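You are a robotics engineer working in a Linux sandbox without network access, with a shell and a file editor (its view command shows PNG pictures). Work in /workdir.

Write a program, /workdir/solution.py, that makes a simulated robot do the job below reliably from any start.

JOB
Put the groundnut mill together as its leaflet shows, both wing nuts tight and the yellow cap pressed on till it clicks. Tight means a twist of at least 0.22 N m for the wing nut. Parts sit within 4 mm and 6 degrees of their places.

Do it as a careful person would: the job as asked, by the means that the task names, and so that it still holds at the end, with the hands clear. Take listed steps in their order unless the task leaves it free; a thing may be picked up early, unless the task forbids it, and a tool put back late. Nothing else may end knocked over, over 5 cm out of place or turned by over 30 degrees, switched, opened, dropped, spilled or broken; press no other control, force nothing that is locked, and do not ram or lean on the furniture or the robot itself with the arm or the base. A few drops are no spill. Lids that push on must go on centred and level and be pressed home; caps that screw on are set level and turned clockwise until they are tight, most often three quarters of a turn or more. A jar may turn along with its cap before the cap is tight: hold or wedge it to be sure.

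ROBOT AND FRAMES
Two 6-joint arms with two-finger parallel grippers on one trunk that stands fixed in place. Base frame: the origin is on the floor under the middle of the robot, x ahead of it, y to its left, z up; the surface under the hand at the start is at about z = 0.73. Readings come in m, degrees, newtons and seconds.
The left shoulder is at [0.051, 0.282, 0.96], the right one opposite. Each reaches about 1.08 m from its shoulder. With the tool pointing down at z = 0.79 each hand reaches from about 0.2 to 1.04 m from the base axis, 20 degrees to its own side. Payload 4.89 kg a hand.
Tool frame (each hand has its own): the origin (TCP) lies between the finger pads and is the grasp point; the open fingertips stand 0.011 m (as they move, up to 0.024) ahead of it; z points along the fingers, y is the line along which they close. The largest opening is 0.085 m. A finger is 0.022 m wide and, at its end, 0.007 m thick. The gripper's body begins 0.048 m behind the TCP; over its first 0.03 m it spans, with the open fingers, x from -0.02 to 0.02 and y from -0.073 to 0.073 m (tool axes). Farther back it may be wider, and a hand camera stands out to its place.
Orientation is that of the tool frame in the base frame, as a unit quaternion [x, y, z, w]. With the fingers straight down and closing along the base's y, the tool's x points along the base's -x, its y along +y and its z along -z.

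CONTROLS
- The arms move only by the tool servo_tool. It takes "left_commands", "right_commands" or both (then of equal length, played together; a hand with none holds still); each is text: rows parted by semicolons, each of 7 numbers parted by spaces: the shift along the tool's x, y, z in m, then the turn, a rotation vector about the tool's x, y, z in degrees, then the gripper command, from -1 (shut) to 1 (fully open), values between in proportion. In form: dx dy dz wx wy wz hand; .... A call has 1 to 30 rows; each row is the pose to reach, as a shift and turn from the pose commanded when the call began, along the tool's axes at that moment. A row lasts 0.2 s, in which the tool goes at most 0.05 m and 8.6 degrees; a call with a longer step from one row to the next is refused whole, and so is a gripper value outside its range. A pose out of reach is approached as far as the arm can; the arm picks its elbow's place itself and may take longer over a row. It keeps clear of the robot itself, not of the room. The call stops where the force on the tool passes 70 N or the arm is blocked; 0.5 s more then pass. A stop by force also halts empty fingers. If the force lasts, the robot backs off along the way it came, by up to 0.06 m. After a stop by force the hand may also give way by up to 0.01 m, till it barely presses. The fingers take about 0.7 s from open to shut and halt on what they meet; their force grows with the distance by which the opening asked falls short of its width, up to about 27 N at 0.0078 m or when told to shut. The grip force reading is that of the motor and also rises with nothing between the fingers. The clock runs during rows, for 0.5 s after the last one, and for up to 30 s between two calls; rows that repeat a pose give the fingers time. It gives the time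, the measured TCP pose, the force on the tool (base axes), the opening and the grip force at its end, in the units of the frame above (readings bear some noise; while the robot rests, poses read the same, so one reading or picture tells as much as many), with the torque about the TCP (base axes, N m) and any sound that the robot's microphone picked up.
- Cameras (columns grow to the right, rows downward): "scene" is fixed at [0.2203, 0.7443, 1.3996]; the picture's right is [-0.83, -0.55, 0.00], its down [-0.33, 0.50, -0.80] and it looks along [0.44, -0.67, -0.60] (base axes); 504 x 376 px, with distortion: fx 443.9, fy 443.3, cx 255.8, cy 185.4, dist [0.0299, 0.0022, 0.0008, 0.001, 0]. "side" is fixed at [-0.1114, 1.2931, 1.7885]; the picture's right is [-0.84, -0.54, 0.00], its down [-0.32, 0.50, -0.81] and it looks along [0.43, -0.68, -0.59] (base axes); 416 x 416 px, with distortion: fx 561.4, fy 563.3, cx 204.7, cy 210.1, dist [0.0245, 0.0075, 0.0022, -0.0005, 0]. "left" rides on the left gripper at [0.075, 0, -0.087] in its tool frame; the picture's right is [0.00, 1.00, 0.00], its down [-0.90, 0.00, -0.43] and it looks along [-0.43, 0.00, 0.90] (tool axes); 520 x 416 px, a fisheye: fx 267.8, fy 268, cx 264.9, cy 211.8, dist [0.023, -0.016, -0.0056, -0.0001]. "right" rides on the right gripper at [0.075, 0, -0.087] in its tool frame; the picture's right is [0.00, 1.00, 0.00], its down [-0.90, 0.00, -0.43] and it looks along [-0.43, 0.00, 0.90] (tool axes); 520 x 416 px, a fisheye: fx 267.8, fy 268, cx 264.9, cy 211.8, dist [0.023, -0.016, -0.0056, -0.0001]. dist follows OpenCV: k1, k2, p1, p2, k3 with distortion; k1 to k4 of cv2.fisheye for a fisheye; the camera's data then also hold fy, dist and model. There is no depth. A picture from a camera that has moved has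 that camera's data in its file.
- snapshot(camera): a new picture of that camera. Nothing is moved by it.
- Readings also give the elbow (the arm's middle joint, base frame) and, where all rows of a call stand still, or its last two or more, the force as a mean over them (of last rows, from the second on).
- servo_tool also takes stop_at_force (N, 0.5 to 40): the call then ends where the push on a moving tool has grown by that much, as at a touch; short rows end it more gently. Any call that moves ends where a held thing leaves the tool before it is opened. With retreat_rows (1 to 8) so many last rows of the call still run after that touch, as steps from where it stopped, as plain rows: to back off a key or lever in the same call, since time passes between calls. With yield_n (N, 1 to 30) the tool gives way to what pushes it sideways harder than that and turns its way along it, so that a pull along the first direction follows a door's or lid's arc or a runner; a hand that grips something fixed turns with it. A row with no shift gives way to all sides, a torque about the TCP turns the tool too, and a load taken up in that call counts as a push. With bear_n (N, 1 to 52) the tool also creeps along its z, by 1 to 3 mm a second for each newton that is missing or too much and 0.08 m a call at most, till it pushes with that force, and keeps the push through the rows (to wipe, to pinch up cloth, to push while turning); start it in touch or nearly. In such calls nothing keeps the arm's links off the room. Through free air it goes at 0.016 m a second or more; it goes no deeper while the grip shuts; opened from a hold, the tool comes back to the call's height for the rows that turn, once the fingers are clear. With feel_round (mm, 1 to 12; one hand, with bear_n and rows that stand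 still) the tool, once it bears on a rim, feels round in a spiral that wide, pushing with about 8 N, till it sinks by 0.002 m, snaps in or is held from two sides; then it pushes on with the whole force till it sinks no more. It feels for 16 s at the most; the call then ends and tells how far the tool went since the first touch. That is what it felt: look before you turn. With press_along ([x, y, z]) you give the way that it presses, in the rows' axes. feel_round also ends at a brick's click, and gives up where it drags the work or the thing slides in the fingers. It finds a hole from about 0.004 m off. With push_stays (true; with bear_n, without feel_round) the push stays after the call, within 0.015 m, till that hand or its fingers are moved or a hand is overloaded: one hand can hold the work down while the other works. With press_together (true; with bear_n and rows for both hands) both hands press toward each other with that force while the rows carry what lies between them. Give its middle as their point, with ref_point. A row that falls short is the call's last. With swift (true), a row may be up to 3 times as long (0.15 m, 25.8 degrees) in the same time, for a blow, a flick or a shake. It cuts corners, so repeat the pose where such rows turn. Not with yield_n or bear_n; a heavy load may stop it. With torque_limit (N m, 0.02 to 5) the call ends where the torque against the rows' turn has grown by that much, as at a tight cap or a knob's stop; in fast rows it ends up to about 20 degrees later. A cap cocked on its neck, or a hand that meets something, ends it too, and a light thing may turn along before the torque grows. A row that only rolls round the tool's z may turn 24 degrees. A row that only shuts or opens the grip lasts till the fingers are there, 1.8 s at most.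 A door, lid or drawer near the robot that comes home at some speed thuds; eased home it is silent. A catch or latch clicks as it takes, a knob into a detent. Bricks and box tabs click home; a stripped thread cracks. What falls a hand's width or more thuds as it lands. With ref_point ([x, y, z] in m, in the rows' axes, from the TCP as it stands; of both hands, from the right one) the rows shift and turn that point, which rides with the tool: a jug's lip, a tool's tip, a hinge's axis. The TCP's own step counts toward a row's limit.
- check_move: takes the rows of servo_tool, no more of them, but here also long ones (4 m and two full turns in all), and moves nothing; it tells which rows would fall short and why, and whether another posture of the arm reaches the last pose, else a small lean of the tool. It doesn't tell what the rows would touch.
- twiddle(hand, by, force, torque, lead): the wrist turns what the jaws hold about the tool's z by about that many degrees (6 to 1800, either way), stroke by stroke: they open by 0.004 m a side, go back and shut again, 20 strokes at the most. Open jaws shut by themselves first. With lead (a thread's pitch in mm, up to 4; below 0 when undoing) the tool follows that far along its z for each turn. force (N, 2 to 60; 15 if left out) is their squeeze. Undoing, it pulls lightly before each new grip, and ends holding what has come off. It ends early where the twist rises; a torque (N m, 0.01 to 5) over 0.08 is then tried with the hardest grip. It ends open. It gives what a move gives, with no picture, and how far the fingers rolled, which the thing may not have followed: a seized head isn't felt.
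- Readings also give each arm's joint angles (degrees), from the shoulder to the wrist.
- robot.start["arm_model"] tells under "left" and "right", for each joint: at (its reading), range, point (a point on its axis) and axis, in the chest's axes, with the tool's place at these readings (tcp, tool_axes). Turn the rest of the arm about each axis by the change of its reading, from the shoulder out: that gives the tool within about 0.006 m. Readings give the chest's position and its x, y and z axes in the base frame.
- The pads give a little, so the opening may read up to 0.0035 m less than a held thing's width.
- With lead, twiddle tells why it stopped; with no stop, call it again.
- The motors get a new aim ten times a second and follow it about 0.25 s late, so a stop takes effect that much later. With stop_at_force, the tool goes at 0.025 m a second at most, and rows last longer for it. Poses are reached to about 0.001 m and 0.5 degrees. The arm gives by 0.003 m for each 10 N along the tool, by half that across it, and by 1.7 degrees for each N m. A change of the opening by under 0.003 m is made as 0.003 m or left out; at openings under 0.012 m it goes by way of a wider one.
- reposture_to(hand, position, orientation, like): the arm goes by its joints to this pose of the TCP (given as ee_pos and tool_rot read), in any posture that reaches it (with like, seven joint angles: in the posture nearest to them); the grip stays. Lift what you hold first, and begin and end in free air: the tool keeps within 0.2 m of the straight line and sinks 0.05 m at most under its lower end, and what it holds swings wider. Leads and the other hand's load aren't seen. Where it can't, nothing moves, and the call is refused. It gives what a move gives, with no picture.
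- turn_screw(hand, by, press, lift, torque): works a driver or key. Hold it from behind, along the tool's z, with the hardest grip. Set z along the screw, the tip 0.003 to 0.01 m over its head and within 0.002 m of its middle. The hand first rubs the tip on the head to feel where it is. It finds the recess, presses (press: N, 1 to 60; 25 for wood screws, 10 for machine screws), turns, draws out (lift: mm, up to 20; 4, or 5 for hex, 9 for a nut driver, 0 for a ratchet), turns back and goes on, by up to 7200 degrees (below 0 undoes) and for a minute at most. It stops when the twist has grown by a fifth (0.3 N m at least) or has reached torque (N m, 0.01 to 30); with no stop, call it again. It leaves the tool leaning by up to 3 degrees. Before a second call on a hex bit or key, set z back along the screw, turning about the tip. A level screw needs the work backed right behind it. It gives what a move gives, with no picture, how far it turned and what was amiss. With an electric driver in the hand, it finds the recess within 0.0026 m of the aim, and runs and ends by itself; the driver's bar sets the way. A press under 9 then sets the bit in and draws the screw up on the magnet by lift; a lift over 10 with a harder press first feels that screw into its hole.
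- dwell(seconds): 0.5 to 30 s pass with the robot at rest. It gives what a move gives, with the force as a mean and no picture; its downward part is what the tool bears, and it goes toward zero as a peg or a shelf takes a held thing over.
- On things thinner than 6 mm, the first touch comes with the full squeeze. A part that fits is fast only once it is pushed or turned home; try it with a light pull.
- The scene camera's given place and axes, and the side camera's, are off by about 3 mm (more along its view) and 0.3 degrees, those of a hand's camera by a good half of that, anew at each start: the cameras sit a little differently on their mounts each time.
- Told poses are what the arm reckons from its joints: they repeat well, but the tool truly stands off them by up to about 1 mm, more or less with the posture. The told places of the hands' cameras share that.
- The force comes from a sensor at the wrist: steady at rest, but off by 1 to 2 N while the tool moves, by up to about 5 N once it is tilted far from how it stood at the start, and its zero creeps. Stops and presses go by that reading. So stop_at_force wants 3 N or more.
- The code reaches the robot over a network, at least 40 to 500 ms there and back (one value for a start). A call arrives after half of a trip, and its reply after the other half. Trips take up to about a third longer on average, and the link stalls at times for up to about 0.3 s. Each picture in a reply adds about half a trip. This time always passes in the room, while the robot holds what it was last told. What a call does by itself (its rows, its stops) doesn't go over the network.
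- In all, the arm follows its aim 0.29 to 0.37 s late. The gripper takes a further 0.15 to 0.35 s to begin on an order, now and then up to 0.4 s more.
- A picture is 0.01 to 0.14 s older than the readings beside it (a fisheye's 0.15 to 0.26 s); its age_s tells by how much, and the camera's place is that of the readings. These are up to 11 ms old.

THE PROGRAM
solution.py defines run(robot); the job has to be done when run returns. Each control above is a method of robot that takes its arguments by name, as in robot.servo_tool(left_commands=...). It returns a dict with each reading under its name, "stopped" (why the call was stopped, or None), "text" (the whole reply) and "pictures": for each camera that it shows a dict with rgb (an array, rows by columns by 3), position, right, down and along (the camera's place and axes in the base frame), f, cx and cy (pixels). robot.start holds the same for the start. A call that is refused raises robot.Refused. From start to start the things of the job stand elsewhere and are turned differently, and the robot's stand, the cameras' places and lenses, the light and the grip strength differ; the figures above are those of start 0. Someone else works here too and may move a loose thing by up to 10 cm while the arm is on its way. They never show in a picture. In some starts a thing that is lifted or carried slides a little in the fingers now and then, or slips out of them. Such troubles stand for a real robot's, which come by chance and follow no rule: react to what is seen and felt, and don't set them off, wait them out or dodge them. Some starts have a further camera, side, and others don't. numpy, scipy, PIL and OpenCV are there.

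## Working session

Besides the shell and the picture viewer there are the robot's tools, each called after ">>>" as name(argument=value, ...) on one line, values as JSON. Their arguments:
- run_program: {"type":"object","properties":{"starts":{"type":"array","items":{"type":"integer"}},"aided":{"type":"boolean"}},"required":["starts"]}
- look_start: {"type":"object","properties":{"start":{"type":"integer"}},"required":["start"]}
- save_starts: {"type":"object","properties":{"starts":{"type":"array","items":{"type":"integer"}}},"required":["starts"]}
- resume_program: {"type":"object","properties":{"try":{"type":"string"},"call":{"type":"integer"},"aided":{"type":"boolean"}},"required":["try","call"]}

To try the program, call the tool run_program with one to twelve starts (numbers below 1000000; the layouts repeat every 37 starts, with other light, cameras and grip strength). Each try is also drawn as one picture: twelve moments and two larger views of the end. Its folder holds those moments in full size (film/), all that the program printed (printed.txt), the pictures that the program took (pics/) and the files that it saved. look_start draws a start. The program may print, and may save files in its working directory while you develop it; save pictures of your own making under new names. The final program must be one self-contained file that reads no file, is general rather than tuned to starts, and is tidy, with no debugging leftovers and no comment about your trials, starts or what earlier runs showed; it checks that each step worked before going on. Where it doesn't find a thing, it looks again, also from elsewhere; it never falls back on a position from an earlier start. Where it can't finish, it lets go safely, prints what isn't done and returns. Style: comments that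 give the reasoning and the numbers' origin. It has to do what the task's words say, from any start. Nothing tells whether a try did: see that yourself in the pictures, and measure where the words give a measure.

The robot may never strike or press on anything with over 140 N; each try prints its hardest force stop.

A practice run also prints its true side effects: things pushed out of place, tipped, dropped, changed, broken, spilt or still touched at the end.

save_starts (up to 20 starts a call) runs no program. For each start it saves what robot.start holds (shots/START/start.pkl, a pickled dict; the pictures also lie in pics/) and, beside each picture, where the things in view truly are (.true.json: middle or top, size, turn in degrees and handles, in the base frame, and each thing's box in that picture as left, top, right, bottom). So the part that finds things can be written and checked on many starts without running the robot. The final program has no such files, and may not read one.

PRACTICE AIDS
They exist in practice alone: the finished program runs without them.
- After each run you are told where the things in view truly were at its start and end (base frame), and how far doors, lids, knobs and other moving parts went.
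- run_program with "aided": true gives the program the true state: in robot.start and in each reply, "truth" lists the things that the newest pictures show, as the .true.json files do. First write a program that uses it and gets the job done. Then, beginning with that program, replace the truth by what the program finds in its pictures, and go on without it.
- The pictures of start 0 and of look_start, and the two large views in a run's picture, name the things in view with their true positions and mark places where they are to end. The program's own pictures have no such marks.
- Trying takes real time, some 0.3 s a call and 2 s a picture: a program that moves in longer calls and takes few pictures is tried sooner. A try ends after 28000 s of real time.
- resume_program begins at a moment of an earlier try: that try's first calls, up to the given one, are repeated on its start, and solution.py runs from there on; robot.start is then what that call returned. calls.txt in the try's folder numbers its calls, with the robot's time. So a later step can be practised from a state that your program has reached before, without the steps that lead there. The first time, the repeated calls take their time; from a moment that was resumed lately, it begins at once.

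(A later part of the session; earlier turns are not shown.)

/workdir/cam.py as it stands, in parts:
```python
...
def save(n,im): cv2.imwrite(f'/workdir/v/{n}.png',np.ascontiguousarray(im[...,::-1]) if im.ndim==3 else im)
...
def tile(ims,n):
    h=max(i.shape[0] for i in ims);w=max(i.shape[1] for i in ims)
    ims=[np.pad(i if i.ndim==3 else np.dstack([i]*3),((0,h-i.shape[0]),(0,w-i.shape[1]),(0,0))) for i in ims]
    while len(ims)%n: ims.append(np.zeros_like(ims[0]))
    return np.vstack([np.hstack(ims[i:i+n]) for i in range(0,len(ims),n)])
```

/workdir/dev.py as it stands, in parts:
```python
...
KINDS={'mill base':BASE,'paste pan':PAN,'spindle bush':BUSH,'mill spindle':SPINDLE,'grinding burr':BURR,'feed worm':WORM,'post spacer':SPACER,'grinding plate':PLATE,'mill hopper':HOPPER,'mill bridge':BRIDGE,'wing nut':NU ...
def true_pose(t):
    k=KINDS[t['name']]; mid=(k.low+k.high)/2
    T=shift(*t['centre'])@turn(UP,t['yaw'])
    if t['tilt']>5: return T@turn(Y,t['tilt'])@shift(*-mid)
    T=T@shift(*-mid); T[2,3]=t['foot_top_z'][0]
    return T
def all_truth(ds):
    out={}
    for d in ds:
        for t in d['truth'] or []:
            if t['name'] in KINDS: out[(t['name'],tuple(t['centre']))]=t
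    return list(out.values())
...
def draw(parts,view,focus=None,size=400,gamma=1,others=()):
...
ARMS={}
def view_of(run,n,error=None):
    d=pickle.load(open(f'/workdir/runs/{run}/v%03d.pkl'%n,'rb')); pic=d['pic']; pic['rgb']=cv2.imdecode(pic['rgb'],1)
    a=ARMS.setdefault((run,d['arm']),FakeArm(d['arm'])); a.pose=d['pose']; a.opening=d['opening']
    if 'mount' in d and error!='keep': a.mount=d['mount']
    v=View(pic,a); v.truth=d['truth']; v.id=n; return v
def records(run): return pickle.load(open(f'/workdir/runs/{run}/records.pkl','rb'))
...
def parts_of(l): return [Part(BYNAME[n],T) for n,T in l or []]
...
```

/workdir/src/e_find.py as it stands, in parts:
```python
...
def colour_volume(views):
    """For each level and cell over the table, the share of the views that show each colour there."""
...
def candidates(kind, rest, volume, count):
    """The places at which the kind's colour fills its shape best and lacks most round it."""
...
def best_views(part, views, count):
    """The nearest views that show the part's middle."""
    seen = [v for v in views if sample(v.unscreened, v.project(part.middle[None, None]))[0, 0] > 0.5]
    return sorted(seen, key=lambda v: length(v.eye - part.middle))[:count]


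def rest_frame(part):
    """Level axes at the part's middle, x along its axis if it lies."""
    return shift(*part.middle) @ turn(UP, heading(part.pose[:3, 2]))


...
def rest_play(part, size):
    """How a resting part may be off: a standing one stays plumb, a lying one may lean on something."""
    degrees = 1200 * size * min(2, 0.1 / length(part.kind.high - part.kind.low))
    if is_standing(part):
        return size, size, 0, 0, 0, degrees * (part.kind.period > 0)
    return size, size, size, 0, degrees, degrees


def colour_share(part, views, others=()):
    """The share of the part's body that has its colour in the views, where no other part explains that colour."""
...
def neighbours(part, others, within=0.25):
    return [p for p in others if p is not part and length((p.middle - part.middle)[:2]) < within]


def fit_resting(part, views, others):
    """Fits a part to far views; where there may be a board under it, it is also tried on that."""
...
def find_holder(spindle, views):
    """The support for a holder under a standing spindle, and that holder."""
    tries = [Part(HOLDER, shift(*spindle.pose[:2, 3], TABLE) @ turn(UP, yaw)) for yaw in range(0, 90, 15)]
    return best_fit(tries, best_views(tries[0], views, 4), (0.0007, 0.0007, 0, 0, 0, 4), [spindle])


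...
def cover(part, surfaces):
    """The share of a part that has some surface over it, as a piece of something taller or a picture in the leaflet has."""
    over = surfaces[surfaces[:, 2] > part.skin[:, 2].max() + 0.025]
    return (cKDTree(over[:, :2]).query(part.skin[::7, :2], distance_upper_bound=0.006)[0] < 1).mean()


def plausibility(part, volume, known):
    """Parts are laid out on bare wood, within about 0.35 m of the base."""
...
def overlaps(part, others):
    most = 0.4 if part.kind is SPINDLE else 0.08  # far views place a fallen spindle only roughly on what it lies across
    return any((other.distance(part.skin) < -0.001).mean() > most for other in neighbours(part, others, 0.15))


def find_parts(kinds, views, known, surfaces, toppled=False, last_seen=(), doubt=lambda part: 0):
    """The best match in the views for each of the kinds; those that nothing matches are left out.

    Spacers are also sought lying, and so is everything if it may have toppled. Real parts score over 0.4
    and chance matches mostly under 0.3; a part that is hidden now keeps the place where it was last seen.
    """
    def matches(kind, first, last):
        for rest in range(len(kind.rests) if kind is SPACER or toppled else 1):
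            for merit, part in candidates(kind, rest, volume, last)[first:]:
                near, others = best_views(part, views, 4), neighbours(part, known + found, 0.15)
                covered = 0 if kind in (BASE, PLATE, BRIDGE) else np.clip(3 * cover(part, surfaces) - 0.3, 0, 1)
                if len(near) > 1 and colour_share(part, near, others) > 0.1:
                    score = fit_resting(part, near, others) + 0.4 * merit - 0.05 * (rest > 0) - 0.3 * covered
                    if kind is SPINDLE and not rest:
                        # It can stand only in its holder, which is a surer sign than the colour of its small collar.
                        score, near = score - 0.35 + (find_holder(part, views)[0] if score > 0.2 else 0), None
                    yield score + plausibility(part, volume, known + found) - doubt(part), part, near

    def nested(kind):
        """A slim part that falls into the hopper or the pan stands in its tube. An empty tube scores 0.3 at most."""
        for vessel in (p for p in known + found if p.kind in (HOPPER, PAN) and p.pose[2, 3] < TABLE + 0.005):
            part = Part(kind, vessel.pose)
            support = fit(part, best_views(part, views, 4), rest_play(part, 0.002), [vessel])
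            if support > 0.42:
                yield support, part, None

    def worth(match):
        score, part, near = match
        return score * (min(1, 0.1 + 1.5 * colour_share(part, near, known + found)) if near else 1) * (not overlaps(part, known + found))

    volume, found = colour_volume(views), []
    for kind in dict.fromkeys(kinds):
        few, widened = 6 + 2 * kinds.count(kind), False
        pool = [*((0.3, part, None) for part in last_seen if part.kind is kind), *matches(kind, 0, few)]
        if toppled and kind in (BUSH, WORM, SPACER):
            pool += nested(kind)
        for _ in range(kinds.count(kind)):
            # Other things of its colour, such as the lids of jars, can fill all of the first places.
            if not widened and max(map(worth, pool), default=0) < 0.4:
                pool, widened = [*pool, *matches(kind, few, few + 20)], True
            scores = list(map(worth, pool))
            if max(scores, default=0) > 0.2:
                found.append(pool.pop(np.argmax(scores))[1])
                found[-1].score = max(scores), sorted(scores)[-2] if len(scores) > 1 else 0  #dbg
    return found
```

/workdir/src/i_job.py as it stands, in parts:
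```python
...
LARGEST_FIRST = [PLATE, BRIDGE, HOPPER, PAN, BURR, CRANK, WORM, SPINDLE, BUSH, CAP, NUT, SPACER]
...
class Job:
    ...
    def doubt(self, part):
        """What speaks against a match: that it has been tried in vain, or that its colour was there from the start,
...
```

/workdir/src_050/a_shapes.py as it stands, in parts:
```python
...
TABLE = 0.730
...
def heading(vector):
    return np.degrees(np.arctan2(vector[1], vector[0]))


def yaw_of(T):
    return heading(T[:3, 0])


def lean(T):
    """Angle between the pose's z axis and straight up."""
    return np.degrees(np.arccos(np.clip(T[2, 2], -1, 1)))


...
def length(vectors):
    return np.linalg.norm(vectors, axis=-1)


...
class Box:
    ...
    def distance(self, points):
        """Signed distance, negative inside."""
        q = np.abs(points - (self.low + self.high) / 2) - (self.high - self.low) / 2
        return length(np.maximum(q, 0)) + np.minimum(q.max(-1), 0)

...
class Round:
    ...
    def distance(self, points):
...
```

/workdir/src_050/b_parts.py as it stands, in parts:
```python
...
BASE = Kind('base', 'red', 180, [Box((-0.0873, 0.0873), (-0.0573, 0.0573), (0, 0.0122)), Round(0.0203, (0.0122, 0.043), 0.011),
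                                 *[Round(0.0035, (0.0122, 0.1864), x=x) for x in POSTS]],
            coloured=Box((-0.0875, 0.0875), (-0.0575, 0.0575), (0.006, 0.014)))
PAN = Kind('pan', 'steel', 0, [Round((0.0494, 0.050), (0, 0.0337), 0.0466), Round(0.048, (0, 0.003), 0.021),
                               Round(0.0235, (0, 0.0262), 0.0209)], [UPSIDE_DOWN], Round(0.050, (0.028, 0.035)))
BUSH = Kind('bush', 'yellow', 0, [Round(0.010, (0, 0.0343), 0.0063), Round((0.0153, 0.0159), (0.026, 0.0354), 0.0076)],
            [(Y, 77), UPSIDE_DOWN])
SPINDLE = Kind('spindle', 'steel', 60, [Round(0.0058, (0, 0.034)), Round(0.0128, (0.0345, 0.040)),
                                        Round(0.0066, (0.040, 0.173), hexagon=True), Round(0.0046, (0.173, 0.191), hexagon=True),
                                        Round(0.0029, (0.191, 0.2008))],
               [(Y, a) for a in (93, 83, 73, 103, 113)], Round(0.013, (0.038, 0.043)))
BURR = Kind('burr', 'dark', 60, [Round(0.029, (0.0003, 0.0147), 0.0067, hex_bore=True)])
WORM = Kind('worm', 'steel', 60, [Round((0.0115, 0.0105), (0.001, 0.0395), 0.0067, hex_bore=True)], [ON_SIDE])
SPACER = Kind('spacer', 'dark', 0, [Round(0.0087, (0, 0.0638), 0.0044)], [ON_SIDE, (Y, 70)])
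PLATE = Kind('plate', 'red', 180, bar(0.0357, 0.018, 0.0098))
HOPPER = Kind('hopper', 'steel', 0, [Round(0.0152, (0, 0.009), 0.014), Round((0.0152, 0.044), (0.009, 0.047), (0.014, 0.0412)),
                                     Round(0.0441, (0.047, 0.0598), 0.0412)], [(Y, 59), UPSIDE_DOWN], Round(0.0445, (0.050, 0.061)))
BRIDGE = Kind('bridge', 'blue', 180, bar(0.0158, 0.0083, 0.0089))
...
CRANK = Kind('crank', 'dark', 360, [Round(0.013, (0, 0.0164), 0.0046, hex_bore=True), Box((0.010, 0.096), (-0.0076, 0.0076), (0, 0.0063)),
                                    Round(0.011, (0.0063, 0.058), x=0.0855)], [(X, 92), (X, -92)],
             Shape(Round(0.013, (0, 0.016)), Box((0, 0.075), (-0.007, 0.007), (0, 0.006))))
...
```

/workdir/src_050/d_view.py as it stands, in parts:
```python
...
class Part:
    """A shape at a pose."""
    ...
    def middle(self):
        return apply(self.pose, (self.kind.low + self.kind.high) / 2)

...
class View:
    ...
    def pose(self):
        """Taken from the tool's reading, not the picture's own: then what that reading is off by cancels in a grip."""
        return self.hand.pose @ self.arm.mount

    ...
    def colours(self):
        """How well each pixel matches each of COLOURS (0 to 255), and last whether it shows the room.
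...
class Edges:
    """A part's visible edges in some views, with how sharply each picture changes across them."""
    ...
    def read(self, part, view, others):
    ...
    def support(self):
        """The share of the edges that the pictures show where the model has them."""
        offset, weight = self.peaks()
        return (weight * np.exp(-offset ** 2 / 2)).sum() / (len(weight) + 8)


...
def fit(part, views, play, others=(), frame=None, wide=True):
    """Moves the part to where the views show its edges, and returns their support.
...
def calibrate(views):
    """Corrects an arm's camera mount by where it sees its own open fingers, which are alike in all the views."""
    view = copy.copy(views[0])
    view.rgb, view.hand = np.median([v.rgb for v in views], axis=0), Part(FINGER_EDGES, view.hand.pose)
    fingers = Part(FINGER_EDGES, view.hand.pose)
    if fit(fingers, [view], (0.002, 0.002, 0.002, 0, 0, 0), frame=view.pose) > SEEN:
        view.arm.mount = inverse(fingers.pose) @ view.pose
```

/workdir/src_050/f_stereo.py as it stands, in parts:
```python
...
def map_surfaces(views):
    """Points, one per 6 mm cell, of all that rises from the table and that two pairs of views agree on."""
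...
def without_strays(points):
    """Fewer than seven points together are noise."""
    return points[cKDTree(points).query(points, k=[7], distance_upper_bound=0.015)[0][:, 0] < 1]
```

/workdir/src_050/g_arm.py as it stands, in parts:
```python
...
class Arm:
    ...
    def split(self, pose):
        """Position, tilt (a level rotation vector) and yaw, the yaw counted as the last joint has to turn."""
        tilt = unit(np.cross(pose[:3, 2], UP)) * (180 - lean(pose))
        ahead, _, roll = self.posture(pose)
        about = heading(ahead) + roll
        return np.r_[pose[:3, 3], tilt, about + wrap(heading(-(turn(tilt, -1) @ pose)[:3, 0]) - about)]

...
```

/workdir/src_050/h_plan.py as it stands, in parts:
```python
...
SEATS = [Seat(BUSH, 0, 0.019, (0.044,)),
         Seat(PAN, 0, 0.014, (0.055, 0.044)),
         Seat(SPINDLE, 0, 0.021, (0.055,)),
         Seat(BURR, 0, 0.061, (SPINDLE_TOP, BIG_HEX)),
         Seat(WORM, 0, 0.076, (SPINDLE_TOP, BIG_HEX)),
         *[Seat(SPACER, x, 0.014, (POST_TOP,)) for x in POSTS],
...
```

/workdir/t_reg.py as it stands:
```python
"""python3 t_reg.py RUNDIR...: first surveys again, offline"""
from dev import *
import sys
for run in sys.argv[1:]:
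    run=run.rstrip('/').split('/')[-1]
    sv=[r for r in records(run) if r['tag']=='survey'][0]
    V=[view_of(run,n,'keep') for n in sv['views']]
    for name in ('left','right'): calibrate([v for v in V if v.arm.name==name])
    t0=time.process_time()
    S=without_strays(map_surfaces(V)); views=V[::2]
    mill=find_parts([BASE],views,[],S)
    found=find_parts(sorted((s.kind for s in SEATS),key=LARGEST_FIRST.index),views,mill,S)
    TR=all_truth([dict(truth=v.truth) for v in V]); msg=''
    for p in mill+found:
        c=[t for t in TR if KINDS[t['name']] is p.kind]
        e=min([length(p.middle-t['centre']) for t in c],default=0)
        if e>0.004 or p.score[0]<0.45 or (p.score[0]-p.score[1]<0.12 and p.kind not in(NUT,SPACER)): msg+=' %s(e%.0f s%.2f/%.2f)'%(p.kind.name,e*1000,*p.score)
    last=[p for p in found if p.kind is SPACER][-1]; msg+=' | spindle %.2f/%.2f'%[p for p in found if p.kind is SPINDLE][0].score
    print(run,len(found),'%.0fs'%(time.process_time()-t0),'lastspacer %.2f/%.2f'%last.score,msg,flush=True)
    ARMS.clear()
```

```bash
cd /workdir; grep -l "leant on" runs/051*/log.txt; grep -E "STEP|RETRY|FOUND|^ +spacer|TOPPLED|PLAN +spacer|REFIT +spacer" runs/051_start443/log.txt | cut -c1-200 | head -90
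```

```text
   0.0 STEP 0 survey 0 bush
  86.1 FOUND 
          spacer [ 0.5627 -0.0357  0.7619] lean 0 ERR [-0.3  0.3 -0.1] tilt 0/0.0
          spacer [ 0.7599 -0.2068  0.7619] lean 0 ERR [-0.1  0.2 -0.1] tilt 0/0.0
          spacer [0.6942 0.075  0.7456] lean 74 ERR [ 0.2  1.  -2.4] tilt 73/74.5
          spacer [0.6643 0.2208 0.7739] lean 0 ERR [-29.7 146.8  25.9] tilt 73/0.0
  86.1 STEP 54 advance 0 bush
 188.5 STEP 82 advance 1 pan
 233.4 STEP 102 advance 2 spindle
 297.9 STEP 129 advance 3 burr
 373.4 STEP 156 advance 4 worm
 450.5 STEP 188 advance 5 spacer
 450.5 PLAN spacer [0.6643 0.2208 0.7739] left cost 0.8/1.4 tilt 0->0 roll 51->58 rise 0.058 goal [ 0.778  -0.0002  0.744 ]  cpu 55
 461.1 REFIT spacer [0.6673 0.2197 0.7739] sup 0.15 moved [ 3.1 -1.1  0. ] rot [0. 0. 0.] ERR [-25.7 143.7  25.9] tilt 74/0.0 [53] cpu 55
 461.1 RETRY  why the spacer is not where it was  cpu 55
 461.1 STEP 191 recover 5 spacer
 544.1 FOUND 
          spacer [ 0.5627 -0.0357  0.7619] lean 0 ERR [-0.3  0.3 -0.1] tilt 0/0.0
          spacer [ 0.7599 -0.2068  0.7619] lean 0 ERR [-0.1  0.2 -0.1] tilt 0/0.0
          spacer [0.6942 0.075  0.7456] lean 74 ERR [ 1.2 -1.  -2.4] tilt 74/74.5
          spacer [0.6671 0.2327 0.7619] lean 0 ERR [-25.9 156.7  13.9] tilt 74/0.0
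 544.1 STEP 243 advance 5 spacer
 544.1 PLAN spacer [0.6671 0.2327 0.7619] right cost 1.1/1.7 tilt 0->0 roll 37->31 rise 0.058 goal [ 0.7771 -0.0013  0.744 ]  cpu 81
 577.6 PLAN spacer [0.6671 0.2327 0.7619] right cost 1.1/1.7 tilt 0->0 roll -68->-75 rise 0.058 goal [ 0.7772 -0.001   0.744 ]  cpu 82
 587.5 REFIT spacer [0.6662 0.2325 0.7619] sup 0.16 moved [-0.9 -0.2  0. ] rot [0. 0. 0.] ERR [-26.8 156.5  13.9] tilt 74/0.0 [80] cpu 82
 587.5 RETRY  why the spacer is not where it was  cpu 82
 587.5 STEP 251 recover 5 spacer
 668.4 FOUND 
          spacer [ 0.5627 -0.0357  0.7619] lean 0 ERR [-0.3  0.3 -0.1] tilt 0/0.0
          spacer [ 0.7599 -0.2068  0.7619] lean 0 ERR [-0.1  0.2 -0.1] tilt 0/0.0
          spacer [0.6942 0.075  0.7456] lean 74 ERR [ 1.2 -1.  -2.4] tilt 74/74.5
          spacer [ 0.5662 -0.1824  0.7619] lean 0 ERR [   3.2 -146.4   -0.1] tilt 0/0.0
 668.4 STEP 303 advance 5 spacer
 698.0 TOPPLED spacer [0.693  0.0768 0.7437] sup 0.56 moved [-1.2  1.8 -1.9] rot [0.1 0.9 5.2] ERR [ 0.   0.8 -4.3] tilt 74/75.1 [105, 106] cpu 104
 698.0 PLAN spacer [0.693  0.0768 0.7466] left cost 4.1/8.6 tilt 45->60 roll -121->10 rise 0.009 goal [ 0.778  -0.0012  0.744 ]  cpu 105
 706.6 PLAN spacer [0.693  0.0768 0.7466] left cost 4.0/8.5 tilt 45->60 roll -121->61 rise 0.006 goal [ 0.7783 -0.0004  0.744 ]  cpu 105
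 719.6 REFIT spacer [0.6936 0.0771 0.7466] sup 0.53 moved [0.6 0.3 0. ] rot [-0.   0.  -0.2] ERR [ 0.6  1.1 -1.4] tilt 74/75.1 [109] cpu 106
 775.6 STEP 337 advance 6 spacer
 775.6 PLAN spacer [ 0.5627 -0.0357  0.7619] left cost 0.0/0.6 tilt 0->0 roll -44->-41 rise 0.058 goal [0.7616 0.1343 0.744 ]  cpu 107
 784.5 REFIT spacer [ 0.5639 -0.035   0.7619] sup 0.61 moved [1.2 0.7 0. ] rot [0. 0. 0.] ERR [ 0.9  1.  -0.1] tilt 0/0.0 [113] cpu 107
 828.6 STEP 358 advance 7 plate
 880.5 STEP 382 advance 8 hopper
 937.1 STEP 405 advance 9 spacer
 937.1 PLAN spacer [ 0.7599 -0.2068  0.7619] right cost 0.7/0.7 tilt 0->0 roll 54->61 rise 0.000 goal [ 0.778  -0.0008  0.82  ]  cpu 112
 959.3 PLAN spacer [ 0.7599 -0.2068  0.7619] right cost 0.0/0.0 tilt 0->0 roll 69->76 rise 0.000 goal [ 0.7772 -0.001   0.82  ]  cpu 113
 969.4 REFIT spacer [ 0.7605 -0.2072  0.7619] sup 0.62 moved [ 0.6 -0.4  0. ] rot [0. 0. 0.] ERR [ 0.5 -0.2 -0.1] tilt 0/0.0 [129] cpu 113
1009.4 STEP 434 advance 10 spacer
1009.4 PLAN spacer [ 0.5662 -0.1824  0.7619] left cost 0.7/0.7 tilt 0->0 roll 100->94 rise 0.000 goal [0.7613 0.1338 0.82  ]  cpu 115
1031.7 PLAN spacer [ 0.5662 -0.1824  0.7619] left cost 0.0/0.0 tilt 0->0 roll -80->-86 rise 0.000 goal [0.7618 0.1344 0.82  ]  cpu 116
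1044.0 REFIT spacer [ 0.5644 -0.1815  0.7619] sup 0.13 moved [-1.7  0.9  0. ] rot [0. 0. 0.] ERR [ -22.6 -148.5   22.9] tilt 90/0.0 [135] cpu 116
1044.0 RETRY  why the spacer is not where it was  cpu 116
1044.0 STEP 446 recover 10 spacer
1130.4 FOUND 
          spacer [ 0.7776 -0.0004  0.7759] lean 0 ERR [ 0.6  0.6 -0.1] tilt 180/0.0
          spacer [0.7609 0.1346 0.7759] lean 0 ERR [-1.1  0.6 -0.1] tilt 0/0.0
          spacer [ 0.7776 -0.0004  0.8519] lean 0 ERR [ 0.6  0.6 -1.1] tilt 0/0.0
          spacer [0.9639 0.5574 0.7433] lean 82 ERR [201.9 423.4 -32.7] tilt 0/81.6
1130.4 STEP 499 advance 10 spacer
1167.9 TOPPLED spacer [0.9617 0.5625 0.7417] sup 0.42 moved [-2.2  5.1 -1.6] rot [   0.     0.7 -175.6] ERR [199.7 428.5 -34.3] tilt 0/81.2 [160, 161] cpu 136
1167.9 RETRY  why the spacer cannot be taken  cpu 138
1167.9 STEP 506 recover 10 spacer
1251.0 FOUND 
          spacer [ 0.778  -0.0002  0.7759] lean 0 ERR [ 1.   0.8 -0.1] tilt 180/0.0
          spacer [0.7608 0.1347 0.7759] lean 0 ERR [-1.2  0.7 -0.1] tilt 0/0.0
          spacer [ 0.778  -0.0002  0.8519] lean 0 ERR [ 1.   0.8 -1.1] tilt 0/0.0
          spacer [0.8793 0.4793 0.7432] lean 59 ERR [117.3 345.3 -32.8] tilt 0/59.2
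1251.0 STEP 558 advance 10 spacer
1287.5 TOPPLED spacer [0.8762 0.4788 0.7404] sup 0.13 moved [-3.1 -0.5 -2.9] rot [10.8 -8.4  0.9] ERR [114.2 344.8 -35.6] tilt 0/72.9 [186, 187] cpu 157
1287.5 RETRY  why the spacer is not where it was  cpu 157
1287.5 STEP 565 recover 10 spacer
1368.2 FOUND 
          spacer [ 0.7775 -0.0005  0.7759] lean 0 ERR [ 0.5  0.5 -0.1] tilt 180/0.0
          spacer [0.761  0.1345 0.7759] lean 0 ERR [-1.   0.5 -0.1] tilt 0/0.0
          spacer [ 0.7775 -0.0005  0.8519] lean 0 ERR [ 0.5  0.5 -1.1] tilt 0/0.0
1368.2 STEP 617 advance 10 spacer
1368.2 RETRY  why the spacer is not to be seen  cpu 175
1368.2 STEP 617 recover 10 spacer
1486.2 FOUND 
          spacer [ 0.7783 -0.0004  0.7759] lean 0 ERR [ 1.3  0.6 -0.1] tilt 180/0.0
          spacer [0.762  0.1346 0.7759] lean 0 ERR [ 0.   0.6 -0.1] tilt 0/0.0
          spacer [ 0.7783 -0.0004  0.8519] lean 0 ERR [ 1.3  0.6 -1.1] tilt 0/0.0
          spacer [ 0.5625 -0.1822  0.7362] lean 88 ERR [ -24.5 -149.2   -2.8] tilt 90/87.7
1486.2 STEP 676 advance 10 spacer
1516.9 TOPPLED spacer [ 0.5643 -0.1822  0.7342] sup 0.36 moved [ 1.8 -0.  -2. ] rot [-2.2  3.5  2.2] ERR [ -22.7 -149.2   -4.8] tilt 90/91.9 [238, 239] cpu 196
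1516.9 PLAN spacer [ 0.5643 -0.1822  0.7397] right cost 2.7/6.5 tilt 38->50 roll 32->105 rise 0.019 goal [0.762  0.1346 0.82  ]  cpu 198
1531.0 PLAN spacer [ 0.5643 -0.1822  0.7397] right cost 3.4/6.6 tilt 45->43 roll -149->-74 rise 0.020 goal [0.7613 0.1339 0.82  ]  cpu 199
1541.4 REFIT spacer [ 0.5664 -0.1854  0.7397] sup 0.18 moved [ 2.1 -3.2  0. ] rot [ 0.  -0.  -0.8] ERR [ -20.6 -152.4    0.7] tilt 90/91.9 [242] cpu 199
1541.4 RETRY  why the spacer is not where it was  cpu 199
1541.4 STEP 690 recover 10 spacer
1624.0 FOUND 
```

```bash
cd /workdir; cat > t_443.py <<'EOF'
from dev import *
import sys
run='051_start443'
R=records(run); sv=[r for r in R if r['tag']=='survey']; fd=[r for r in R if r['tag']=='found']
ims=[]
for k in (0,3):
    V=[view_of(run,n) for n in sv[k]['views'][::2]]
    TR=all_truth([dict(truth=v.truth) for v in V]); t=[t for t in TR if t['name']=='post spacer' and abs(t['centre'][0]-0.588)<0.005][0]
    p=Part(SPACER,true_pose(t)); others=[o for o in parts_of(fd[k]['loose'])+parts_of(fd[k]['mill'])]
    near=best_views(p,V,4)
    ims+=[draw([p],v,size=300) for v in near]
    vol=colour_volume(V)
    o=neighbours(p,others,0.15)
    print(k,'colour',colour_share(p,near,o),colour_share(p,near),'fit',fit(Part(SPACER,p.pose),near,rest_play(p,0.002),o,rest_frame(p)),'overlaps',overlaps(p,others),'plaus',plausibility(p,vol,others))
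    for rest in range(3):
        C=candidates(SPACER,rest,vol,60)
        print(rest,[(i,round(float(m),2),(q.middle-p.middle).round(3),round(heading(q.pose[:3,2]))) for i,(m,q) in enumerate(C) if length(q.middle-p.middle)<0.04],'true heading',heading(p.pose[:3,2]))
save('a',tile(ims,4))
EOF
python3 t_443.py
```

```text
0 colour 0.06938913 0.29633844 fit 0.04823686008263907 overlaps False plaus -0.01679336292765423
0 [(1, 0.41, array([-0.027, -0.003,  0.023]), 0), (5, 0.26, array([ 0.021, -0.012,  0.023]), 0)] true heading -124.0
1 [(1, 0.5, array([ 0.   ,  0.001, -0.   ]), 140)] true heading -124.0
2 [(1, 0.36, array([0.003, 0.004, 0.01 ]), 140)] true heading -124.0
3 colour 0.050001528 0.21806002 fit 0.02239609942869105 overlaps False plaus -8.216978635302889e-06
0 [(2, 0.26, array([ 0.019, -0.01 ,  0.023]), 0), (5, 0.23, array([-0.017,  0.015,  0.023]), 0)] true heading -124.0
1 [(0, 0.58, array([-0.002,  0.003, -0.   ]), 140)] true heading -124.0
2 [(0, 0.39, array([0.001, 0.006, 0.01 ]), 140)] true heading -124.0
```

View /workdir/v/a.png

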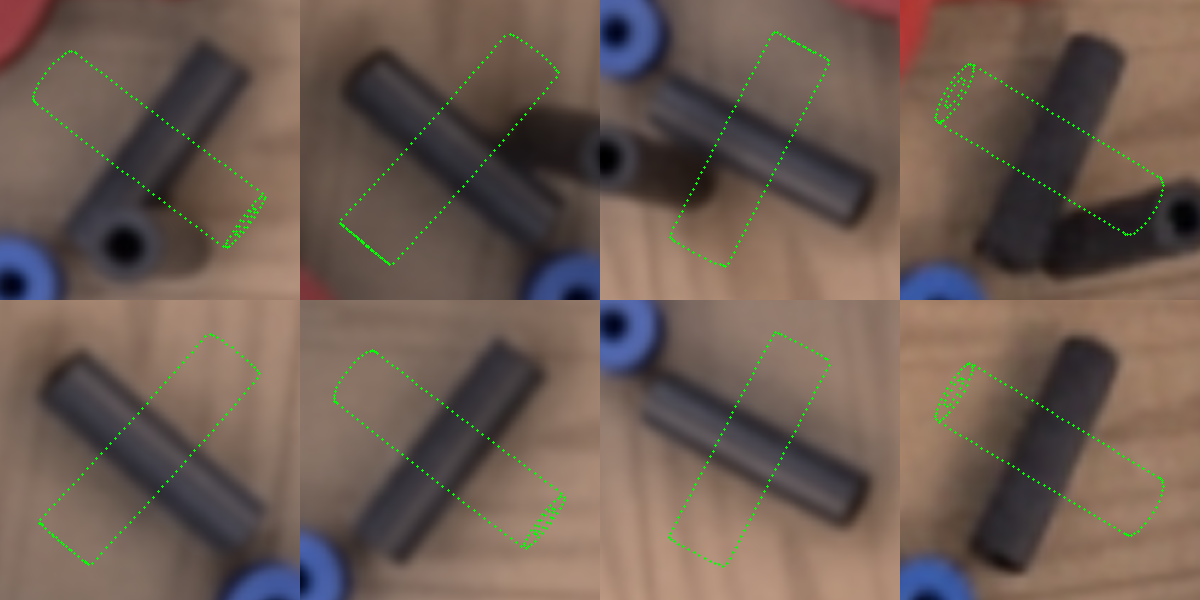

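```bash
cd /workdir; cat > t_443.py <<'EOF'
from dev import *
import sys
run='051_start443'
R=records(run); sv=[r for r in R if r['tag']=='survey']; fd=[r for r in R if r['tag']=='found']
ims=[]
for k in (0,1,3,4,5):
    VV=[view_of(run,n) for n in sv[k]['views']]; V=VV[::2]
    S=without_strays(map_surfaces(VV))
    others=[o for o in parts_of(fd[k]['loose'])+parts_of(fd[k]['mill'])]
    vol=colour_volume(V)
    for rest in (1,2):
      for m,p in candidates(SPACER,rest,vol,5):
        if length(p.middle[:2]-(0.588,-0.031))>0.01: continue
        near=best_views(p,V,4); o=neighbours(p,others,0.15)
        c0=colour_share(p,near,o); cov=cover(p,S); f=fit_resting(p,near,o)
        print(k,rest,'merit %.2f c0 %.2f cover %.2f fit %.2f colour %.2f'%(m,c0,cov,f,colour_share(p,near,others)),p.middle,'lean %.0f'%lean(p.pose),'plaus %.2f'%plausibility(p,vol,others),[(q.kind.name,(q.distance(p.skin)<-0.001).mean().round(2)) for q in o if (q.distance(p.skin)<0).any()])
        ims.append(draw([p],near[0],size=240))
save('a',tile(ims,5))
EOF
python3 t_443.py
```

```text
0 1 merit 0.50 c0 0.12 cover 0.09 fit 0.41 colour 0.14 [ 0.588  -0.0333  0.7352] lean 89 plaus -0.01 [('crank', np.float64(0.2)), ('spacer', np.float64(0.0))]
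0 2 merit 0.36 c0 0.12 cover 0.00 fit 0.31 colour 0.11 [ 0.5833 -0.0261  0.7455] lean 79 plaus -0.01 [('crank', np.float64(0.14))]
1 1 merit 0.50 c0 0.12 cover 0.04 fit 0.51 colour 0.11 [ 0.588  -0.0317  0.737 ] lean 89 plaus -0.01 [('crank', np.float64(0.28))]
1 2 merit 0.38 c0 0.10 cover 0.04 fit 0.49 colour 0.11 [ 0.5875 -0.0314  0.7373] lean 86 plaus -0.01 [('crank', np.float64(0.23))]
3 1 merit 0.58 c0 0.12 cover 0.00 fit 0.60 colour 0.11 [ 0.5872 -0.0331  0.7355] lean 89 plaus -0.00 [('crank', np.float64(0.23))]
3 2 merit 0.39 c0 0.15 cover 0.00 fit 0.49 colour 0.12 [ 0.5792 -0.0274  0.7368] lean 80 plaus -0.00 [('crank', np.float64(0.22))]
4 1 merit 0.58 c0 0.11 cover 0.00 fit 0.61 colour 0.09 [ 0.5865 -0.0329  0.7369] lean 90 plaus -0.00 [('crank', np.float64(0.32))]
4 2 merit 0.39 c0 0.12 cover 0.00 fit 0.50 colour 0.13 [ 0.579  -0.0278  0.7373] lean 87 plaus -0.00 [('crank', np.float64(0.26))]
5 1 merit 0.57 c0 0.08 cover 0.00 fit 0.63 colour 0.09 [ 0.587  -0.0335  0.7361] lean 89 plaus -0.00 [('crank', np.float64(0.24))]
5 2 merit 0.40 c0 0.12 cover 0.00 fit 0.48 colour 0.12 [ 0.5788 -0.0275  0.7378] lean 76 plaus -0.00 [('crank', np.float64(0.16))]
```

```bash
cd /workdir; grep -E "FOUND|^ +crank" runs/051_start443/log.txt | cut -c1-200 | head -12; cat > t_443.py <<'EOF'
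from dev import *
import sys
run='051_start443'
R=records(run); sv=[r for r in R if r['tag']=='survey']; fd=[r for r in R if r['tag']=='found']
ims=[]
for k in (0,3):
    VV=[view_of(run,n) for n in sv[k]['views']]; V=VV[::2]
    S=without_strays(map_surfaces(VV))
    others=[o for o in parts_of(fd[k]['loose'])+parts_of(fd[k]['mill']) if o.kind in (BASE,PLATE,BRIDGE,HOPPER,PAN,BURR)]
    vol=colour_volume(V)
    for m,p in candidates(CRANK,0,vol,8):
        near=best_views(p,V,4); o=neighbours(p,others,0.15)
        c0=colour_share(p,near,o); cov=cover(p,S); f=fit_resting(p,near,o)
        print(k,'merit %.2f c0 %.2f cover %.2f fit %.2f colour %.2f'%(m,c0,cov,f,colour_share(p,near,others)),p.middle,'yaw %.0f'%yaw_of(p.pose),'plaus %.2f'%plausibility(p,vol,others),overlaps(p,others))
        if k==0 and f>0.25: ims+=[draw([p],v,size=280) for v in near]
save('a',tile(ims,4))
EOF
python3 t_443.py
```

```text
  86.1 FOUND 
          crank [ 0.5698 -0.018   0.759 ] lean 0 ERR [-12.2 150.    0. ] yaw 110.1 tilt 0/0.0
 544.1 FOUND 
          crank [ 0.5696 -0.0187  0.759 ] lean 0 ERR [-12.4 149.3   0. ] yaw 111.2 tilt 0/0.0
 668.4 FOUND 
          crank [ 0.5707 -0.0187  0.759 ] lean 0 ERR [-11.3 149.3   0. ] yaw 111.3 tilt 0/0.0
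1130.4 FOUND 
          crank [ 0.5682 -0.0208  0.759 ] lean 0 ERR [-13.8 147.2   0. ] yaw 108.4 tilt 0/0.0
1251.0 FOUND 
          crank [ 0.569  -0.0209  0.759 ] lean 0 ERR [-13.  147.1   0. ] yaw 111.3 tilt 0/0.0
1368.2 FOUND 
          crank [ 0.5684 -0.0206  0.759 ] lean 0 ERR [-13.6 147.4   0. ] yaw 110.5 tilt 0/0.0
0 merit 0.53 c0 0.67 cover 0.00 fit 0.17 colour 0.65 [ 0.5711 -0.0193  0.759 ] yaw 151 plaus -0.02 False
0 merit 0.47 c0 0.74 cover 0.00 fit 0.18 colour 0.73 [ 0.6068 -0.0426  0.759 ] yaw -28 plaus -0.01 False
0 merit 0.46 c0 0.66 cover 0.01 fit 0.14 colour 0.66 [0.7141 0.0839 0.759 ] yaw 28 plaus -0.00 True
0 merit 0.38 c0 0.85 cover 0.14 fit 0.18 colour 0.73 [0.6629 0.6559 0.759 ] yaw 92 plaus -0.33 False
0 merit 0.38 c0 0.65 cover 0.00 fit 0.15 colour 0.65 [0.67   0.0619 0.759 ] yaw -153 plaus -0.00 False
0 merit 0.38 c0 0.34 cover 0.00 fit 0.38 colour 0.33 [ 0.582  -0.1673  0.759 ] yaw 39 plaus -0.00 False
0 merit 0.35 c0 0.76 cover 0.16 fit 0.26 colour 0.64 [0.9928 0.591  0.759 ] yaw 39 plaus -0.40 False
0 merit 0.34 c0 0.62 cover 0.00 fit 0.22 colour 0.50 [0.5526 0.01   0.759 ] yaw 98 plaus -0.03 True
3 merit 0.58 c0 0.64 cover 0.00 fit 0.22 colour 0.65 [ 0.5682 -0.0208  0.759 ] yaw 146 plaus -0.00 False
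3 merit 0.52 c0 0.58 cover 0.00 fit 0.18 colour 0.55 [ 0.6051 -0.0447  0.759 ] yaw -29 plaus -0.00 False
3 merit 0.40 c0 0.88 cover 0.15 fit 0.19 colour 0.70 [0.6622 0.6573 0.759 ] yaw 90 plaus -0.33 False
3 merit 0.38 c0 0.31 cover 0.00 fit 0.48 colour 0.30 [ 0.581  -0.1683  0.759 ] yaw 39 plaus -0.00 False
3 merit 0.37 c0 0.50 cover 0.00 fit 0.22 colour 0.39 [0.5518 0.0229 0.759 ] yaw 99 plaus -0.02 True
3 merit 0.34 c0 0.81 cover 0.12 fit 0.27 colour 0.79 [1.0059 0.5903 0.759 ] yaw 41 plaus -0.36 False
3 merit 0.33 c0 0.37 cover 0.00 fit 0.12 colour 0.34 [ 0.6069 -0.0813  0.759 ] yaw -89 plaus -0.01 False
3 merit 0.32 c0 0.88 cover 0.18 fit 0.12 colour 0.74 [0.7197 0.5918 0.759 ] yaw -12 plaus -0.29 False
```

```bash
cd /workdir; cat > t_443.py <<'EOF'
from dev import *
import sys
run='051_start443'
R=records(run); sv=[r for r in R if r['tag']=='survey']; fd=[r for r in R if r['tag']=='found']
ims=[]
V=[view_of(run,n) for n in sv[0]['views'][::2]]
TR=all_truth([dict(truth=v.truth) for v in V]); t=[t for t in TR if t['name']=='mill crank'][0]
p=Part(CRANK,true_pose(t)); near=best_views(p,V,4)
ims+=[draw([p],v,size=300) for v in near]
for v in near:
    w=copy.copy(v); w.rgb=v.colours[...,[0,1,2]].astype(np.float32); ims.append(draw([p],w,size=300))
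    print(colour_share(p,[v]))
save('a',tile(ims,4))
EOF
python3 t_443.py
```

```text
0.5610059
0.20736782
0.35848013
0.16833942
```

View /workdir/v/a.png

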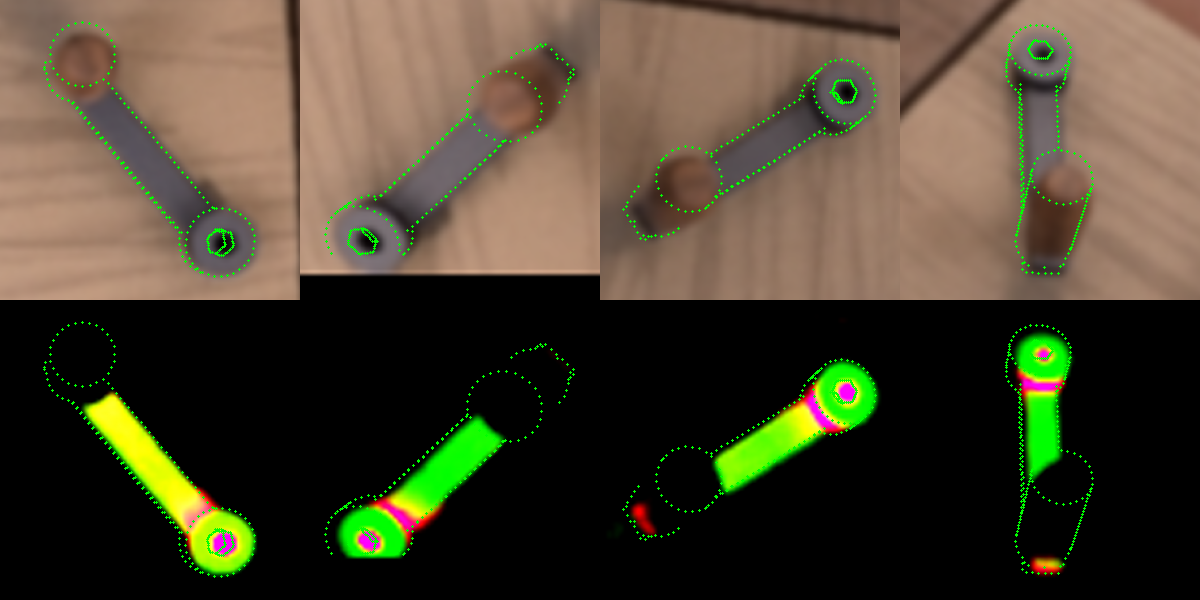

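```bash
cd /workdir; ls -d runs/033* runs/035* runs/041* runs/043* runs/050* runs/051* | while read d; do [ -f $d/records.pkl ] && echo $d; done > o0.txt; cat > t_cs.py <<'EOF'
from dev import *
import sys
for run in sys.argv[1:]:
    run=run.rstrip('/').split('/')[-1]
    R=records(run); sv=[r for r in R if r['tag']=='survey'][0]; fd=[r for r in R if r['tag']=='found'][0]
    V=[view_of(run,n) for n in sv['views'][::2]]
    TR=all_truth([dict(truth=v.truth) for v in V])
    P=[p for p in parts_of(fd['loose']) if p.kind.colour in('dark','steel')]
    for p in P:
        c=[t for t in TR if KINDS[t['name']] is p.kind]; t=min(c,key=lambda t:length(p.middle-t['centre']))
        if length(p.middle-t['centre'])>0.005:
            if p.kind is SPACER: continue
            p.pose=true_pose(t)
        near=best_views(p,V,4); own=colour_share(p,near)
        sup=fit(Part(p.kind,p.pose),near,rest_play(p,0.001),neighbours(p,parts_of(fd['loose'])+parts_of(fd['mill'])),wide=False) if 0 else Edges(p,near).support()
        c=p.kind.colour; p.kind.colour='steel' if c=='dark' else 'dark'; oth=colour_share(p,near); p.kind.colour=c
        print(run,p.kind.name,'%.2f %.2f %.2f'%(own,oth,sup))
    ARMS.clear()
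EOF
cat o0.txt | xargs -P2 -n6 python3 t_cs.py > o1.txt; python3 - <<'EOF'
import collections,numpy as np
D=collections.defaultdict(list)
for l in open('/workdir/o1.txt'):
    r,k,a,b,s=l.split(); D[k].append((float(a),float(b),float(s),r))
for k,v in D.items():
    v.sort(); print(k,len(v),'median',np.median([x[0] for x in v]),'sup min/med',min(x[2] for x in v),np.median([x[2] for x in v]),' lowest:',[(a,b,s,r[-3:]) for a,b,s,r in v[:6]])
EOF
```

```text
hopper 47 median 0.84 sup min/med 0.45 0.6  lowest: [(0.74, 0.16, 0.46, 't14'), (0.75, 0.02, 0.65, '377'), (0.75, 0.11, 0.45, '421'), (0.76, 0.1, 0.6, '413'), (0.76, 0.13, 0.59, '433'), (0.76, 0.14, 0.56, '419')]
pan 47 median 0.87 sup min/med 0.38 0.52  lowest: [(0.67, 0.31, 0.38, '421'), (0.71, 0.23, 0.48, '433'), (0.74, 0.45, 0.42, 't14'), (0.75, 0.07, 0.55, '377'), (0.77, 0.2, 0.46, 't28'), (0.77, 0.6, 0.42, '434')]
burr 47 median 0.79 sup min/med 0.23 0.5  lowest: [(0.56, 0.79, 0.57, 't30'), (0.6, 0.8, 0.45, 't24'), (0.62, 0.84, 0.52, '422'), (0.63, 0.75, 0.52, '380'), (0.64, 0.79, 0.59, 't35'), (0.65, 0.78, 0.58, '378')]
crank 47 median 0.79 sup min/med 0.2 0.39  lowest: [(0.33, 0.54, 0.37, '443'), (0.57, 0.72, 0.34, '370'), (0.59, 0.61, 0.36, '380'), (0.6, 0.64, 0.46, '420'), (0.6, 0.72, 0.35, '442'), (0.65, 0.58, 0.4, '436')]
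worm 47 median 0.85 sup min/med 0.34 0.53  lowest: [(0.69, 0.12, 0.47, '433'), (0.69, 0.22, 0.34, '421'), (0.72, 0.23, 0.4, '381'), (0.76, 0.29, 0.45, '434'), (0.78, 0.24, 0.44, 't27'), (0.79, 0.2, 0.53, '439')]
spindle 46 median 0.505 sup min/med 0.13 0.29  lowest: [(0.33, 0.14, 0.3, 't24'), (0.34, 0.11, 0.32, '380'), (0.37, 0.04, 0.43, '427'), (0.38, 0.11, 0.24, '439'), (0.38, 0.16, 0.26, '426'), (0.38, 0.3, 0.25, '416')]
spacer 183 median 0.74 sup min/med 0.19 0.45  lowest: [(0.34, 0.05, 0.65, '427'), (0.35, 0.05, 0.64, '427'), (0.41, 0.06, 0.34, '439'), (0.41, 0.07, 0.53, '410'), (0.45, 0.15, 0.53, '372'), (0.46, 0.14, 0.47, 't32')]
```

```bash
cd /workdir; python3 - <<'EOF'
s=open('src/e_find.py').read()
i=s.index('def find_parts(')
s=s[:i]+'''def find_parts(kinds, views, known, surfaces, toppled=False, last_seen=(), doubt=lambda part: 0):
    """The best match in the views for each of the kinds; those that nothing matches are left out.

    Spacers are also sought lying, and so is everything if it may have toppled. Real parts score over 0.4
    and chance matches mostly under 0.3; a part that is hidden now keeps the place where it was last seen.
    """
    def matches(kind, first, last, parts):
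        for rest in range(len(kind.rests) if kind is SPACER or toppled else 1):
            for merit, part in candidates(kind, rest, volume, last)[first:]:
                near, others = best_views(part, views, 4), neighbours(part, parts, 0.15)
                covered = 0 if kind in (BASE, PLATE, BRIDGE) else np.clip(3 * cover(part, surfaces) - 0.3, 0, 1)
                if len(near) > 1 and colour_share(part, near, others) > 0.1:
                    score = fit_resting(part, near, others) + 0.4 * merit - 0.05 * (rest > 0) - 0.3 * covered
                    if kind is SPINDLE and not rest:
                        # It can stand only in its holder, which is a surer sign than the colour of its small collar.
                        score, near = score - 0.35 + (find_holder(part, views)[0] if score > 0.2 else 0), None
                    yield score + plausibility(part, volume, parts) - doubt(part), part, near

    def nested(kind, parts):
        """A slim part that falls into the hopper or the pan stands in its tube. An empty tube scores 0.3 at most."""
        for vessel in (p for p in parts if p.kind in (HOPPER, PAN) and p.pose[2, 3] < TABLE + 0.005):
            part = Part(kind, vessel.pose)
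            support = fit(part, best_views(part, views, 4), rest_play(part, 0.002), [vessel])
            if support > 0.42:
                yield support, part, None

    def best_match(kind, parts):
        """The worth of the kind's best match that is not among the parts, and that match."""
        few = 6 + 2 * kinds.count(kind)
        if kind not in pools:
            pools[kind] = [*((0.3, part, None) for part in last_seen if part.kind is kind), *matches(kind, 0, few, parts),
                           *(nested(kind, parts) if toppled and kind in (BUSH, WORM, SPACER) else ())]
        free = [(score * (min(1, 0.1 + 1.5 * colour_share(part, near, parts)) if near else 1), part)
                for score, part, near in pools[kind] if part not in parts and not overlaps(part, parts)]
        worth, part = max(free, key=lambda match: match[0], default=(0, None))
        if worth < 0.4 and kind not in widened:  # other things of its colour, such as jars' lids, can fill the first places
            widened.add(kind)
            pools[kind] += matches(kind, few, few + 20, parts)
            return best_match(kind, parts)
        if part: part.score = worth, sorted([0, *[f[0] for f in free]])[-2]  #dbg
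        return worth, part

    def choose(*bars):
        """Gives each of the kinds in turn its best match if that passes the first bar; those left over get the next bar."""
        total, found = 0, []
        for bar in bars:
            for kind in (collections.Counter(kinds) - collections.Counter(part.kind for part in found)).elements():
                worth, part = best_match(kind, known + found)
                if worth > bar:
                    total, found = total + worth, found + [part]
        return total, found

    # A false match can be made up of smaller real parts, or be a piece of a larger one: each way of choosing guards against one.
    volume, pools, widened = colour_volume(views), {}, set()
    return max(choose(0.5, 0.2), choose(0.2), key=lambda choice: choice[0])[1]
'''
open('src/e_find.py','w').write(s)
EOF
sed -i "s/ | spindle %.2f\/%.2f'%\[p for p in found if p.kind is SPINDLE\]\[0\].score/'/" t_reg.py; grep -n "msg+=" t_reg.py; cat o0.txt | timeout 578 xargs -P2 -n4 python3 t_reg.py > o1.txt 2>&1; wc -l o1.txt; grep -E "\(|rror| 1[0-5] " o1.txt
```

```text
17:        if e>0.004 or p.score[0]<0.45 or (p.score[0]-p.score[1]<0.12 and p.kind not in(NUT,SPACER)): msg+=' %s(e%.0f s%.2f/%.2f)'%(p.kind.name,e*1000,*p.score)
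18:    last=[p for p in found if p.kind is SPACER][-1]; msg+=''
42 o1.txt
033_start14 16 34s lastspacer 0.25/0.24  spacer(e140 s0.25/0.24)
033_start24 16 23s lastspacer 0.59/0.20  spacer(e6 s0.79/0.79)
041_start413 16 25s lastspacer 0.59/0.22  spacer(e4 s0.59/0.59)
043_start423 16 26s lastspacer 0.41/0.35  spacer(e2 s0.41/0.35)
043_start427 16 42s lastspacer 0.41/0.28  spacer(e4 s0.41/0.28)
050_start427 16 42s lastspacer 0.40/0.29  spacer(e3 s0.40/0.29)
```

```bash
cd /workdir; tail -7 o0.txt | xargs -P2 -n4 python3 t_reg.py; cat > t_14.py <<'EOF'
from dev import *
run='033_start14'
sv=[r for r in records(run) if r['tag']=='survey'][0]
print(len(sv['views']))
V=[view_of(run,n) for n in sv['views'][::2]]
TR=all_truth([dict(truth=v.truth) for v in V]); ims=[]
for t in TR:
    if t['name']=='post spacer':
        p=Part(SPACER,true_pose(t)); near=best_views(p,V,4); print(t['centre'],t['tilt'],Edges(p,near).support(),colour_share(p,near)); ims+=[draw([p],v,size=200) for v in near]
save('a',tile(ims,8))
EOF
python3 t_14.py
```

```text
051_start437 16 26s lastspacer 0.67/0.26 
051_start441 16 27s lastspacer 0.71/0.25 
051_start442 16 26s lastspacer 0.51/0.25 
051_start438 16 27s lastspacer 0.63/0.24 
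051_start439 16 24s lastspacer 0.54/0.23 
051_start443 16 35s lastspacer 0.62/0.31  crank(e1 s0.37/0.28)
051_start440 16 26s lastspacer 0.69/0.27 
24
[0.601, 0.068, 0.774] 0 0.5074971021797042 0.853813
[0.804, 0.135, 0.762] 0 0.3739646621705154 0.76673084
[0.68, 0.065, 0.774] 2 0.38793389455782923 0.63135344
[0.614, -0.245, 0.762] 0 0.6618502626599464 0.71079504
```

```bash
cd /workdir; cat > t_14.py <<'EOF'
from dev import *
run='033_start14'
sv=[r for r in records(run) if r['tag']=='survey'][0]
VV=[view_of(run,n,'keep') for n in sv['views']]
for name in ('left','right'): calibrate([v for v in VV if v.arm.name==name])
V=VV[::2]; S=without_strays(map_surfaces(VV)); vol=colour_volume(V)
mill=find_parts([BASE],V,[],S); F=find_parts(sorted((s.kind for s in SEATS),key=LARGEST_FIRST.index),V,mill,S)
print([(p.middle.round(3),p.score) for p in F if p.kind is SPACER])
others=mill+[p for p in F if p.kind is not SPACER]; ims=[]
for i,(m,p) in enumerate(candidates(SPACER,0,vol,34)):
    if min(length(p.middle[:2]-c) for c in [(0.601,0.068),(0.68,0.065)])>0.015: continue
    near=best_views(p,V,4); o=neighbours(p,others,0.15); m0=p.middle
    c0=colour_share(p,near,o); cov=cover(p,S); f=fit_resting(p,near,o)
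    print(i,'merit %.2f c0 %.2f cover %.2f fit %.2f colour %.2f'%(m,c0,cov,f,colour_share(p,near,others)),m0,p.middle,'plaus %.2f'%plausibility(p,vol,others),overlaps(p,others))
    ims+=[draw([p],v,size=280) for v in near]
save('a',tile(ims,4))
EOF
python3 t_14.py
```

```text
[(array([ 0.613, -0.245,  0.762]), (np.float64(0.9061435035729091), np.float64(0.7075899373870065))), (array([0.804, 0.135, 0.762]), (np.float64(0.7075899373870065), np.float64(0.6481871771761353))), (array([0.679, 0.065, 0.773]), (np.float64(0.6481871771761353), np.float64(0.24526471804564598))), (array([0.693, 0.22 , 0.762]), (np.float64(0.24526471804564598), np.float64(0.23812020067076803)))]
2 merit 0.46 c0 0.81 cover 0.00 fit 0.66 colour 0.85 [0.6005 0.0685 0.7619] [0.6005 0.0689 0.7707] plaus -0.02 True
3 merit 0.36 c0 0.54 cover 0.00 fit 0.52 colour 0.62 [0.6785 0.0655 0.7619] [0.6794 0.0655 0.7729] plaus -0.01 False
```

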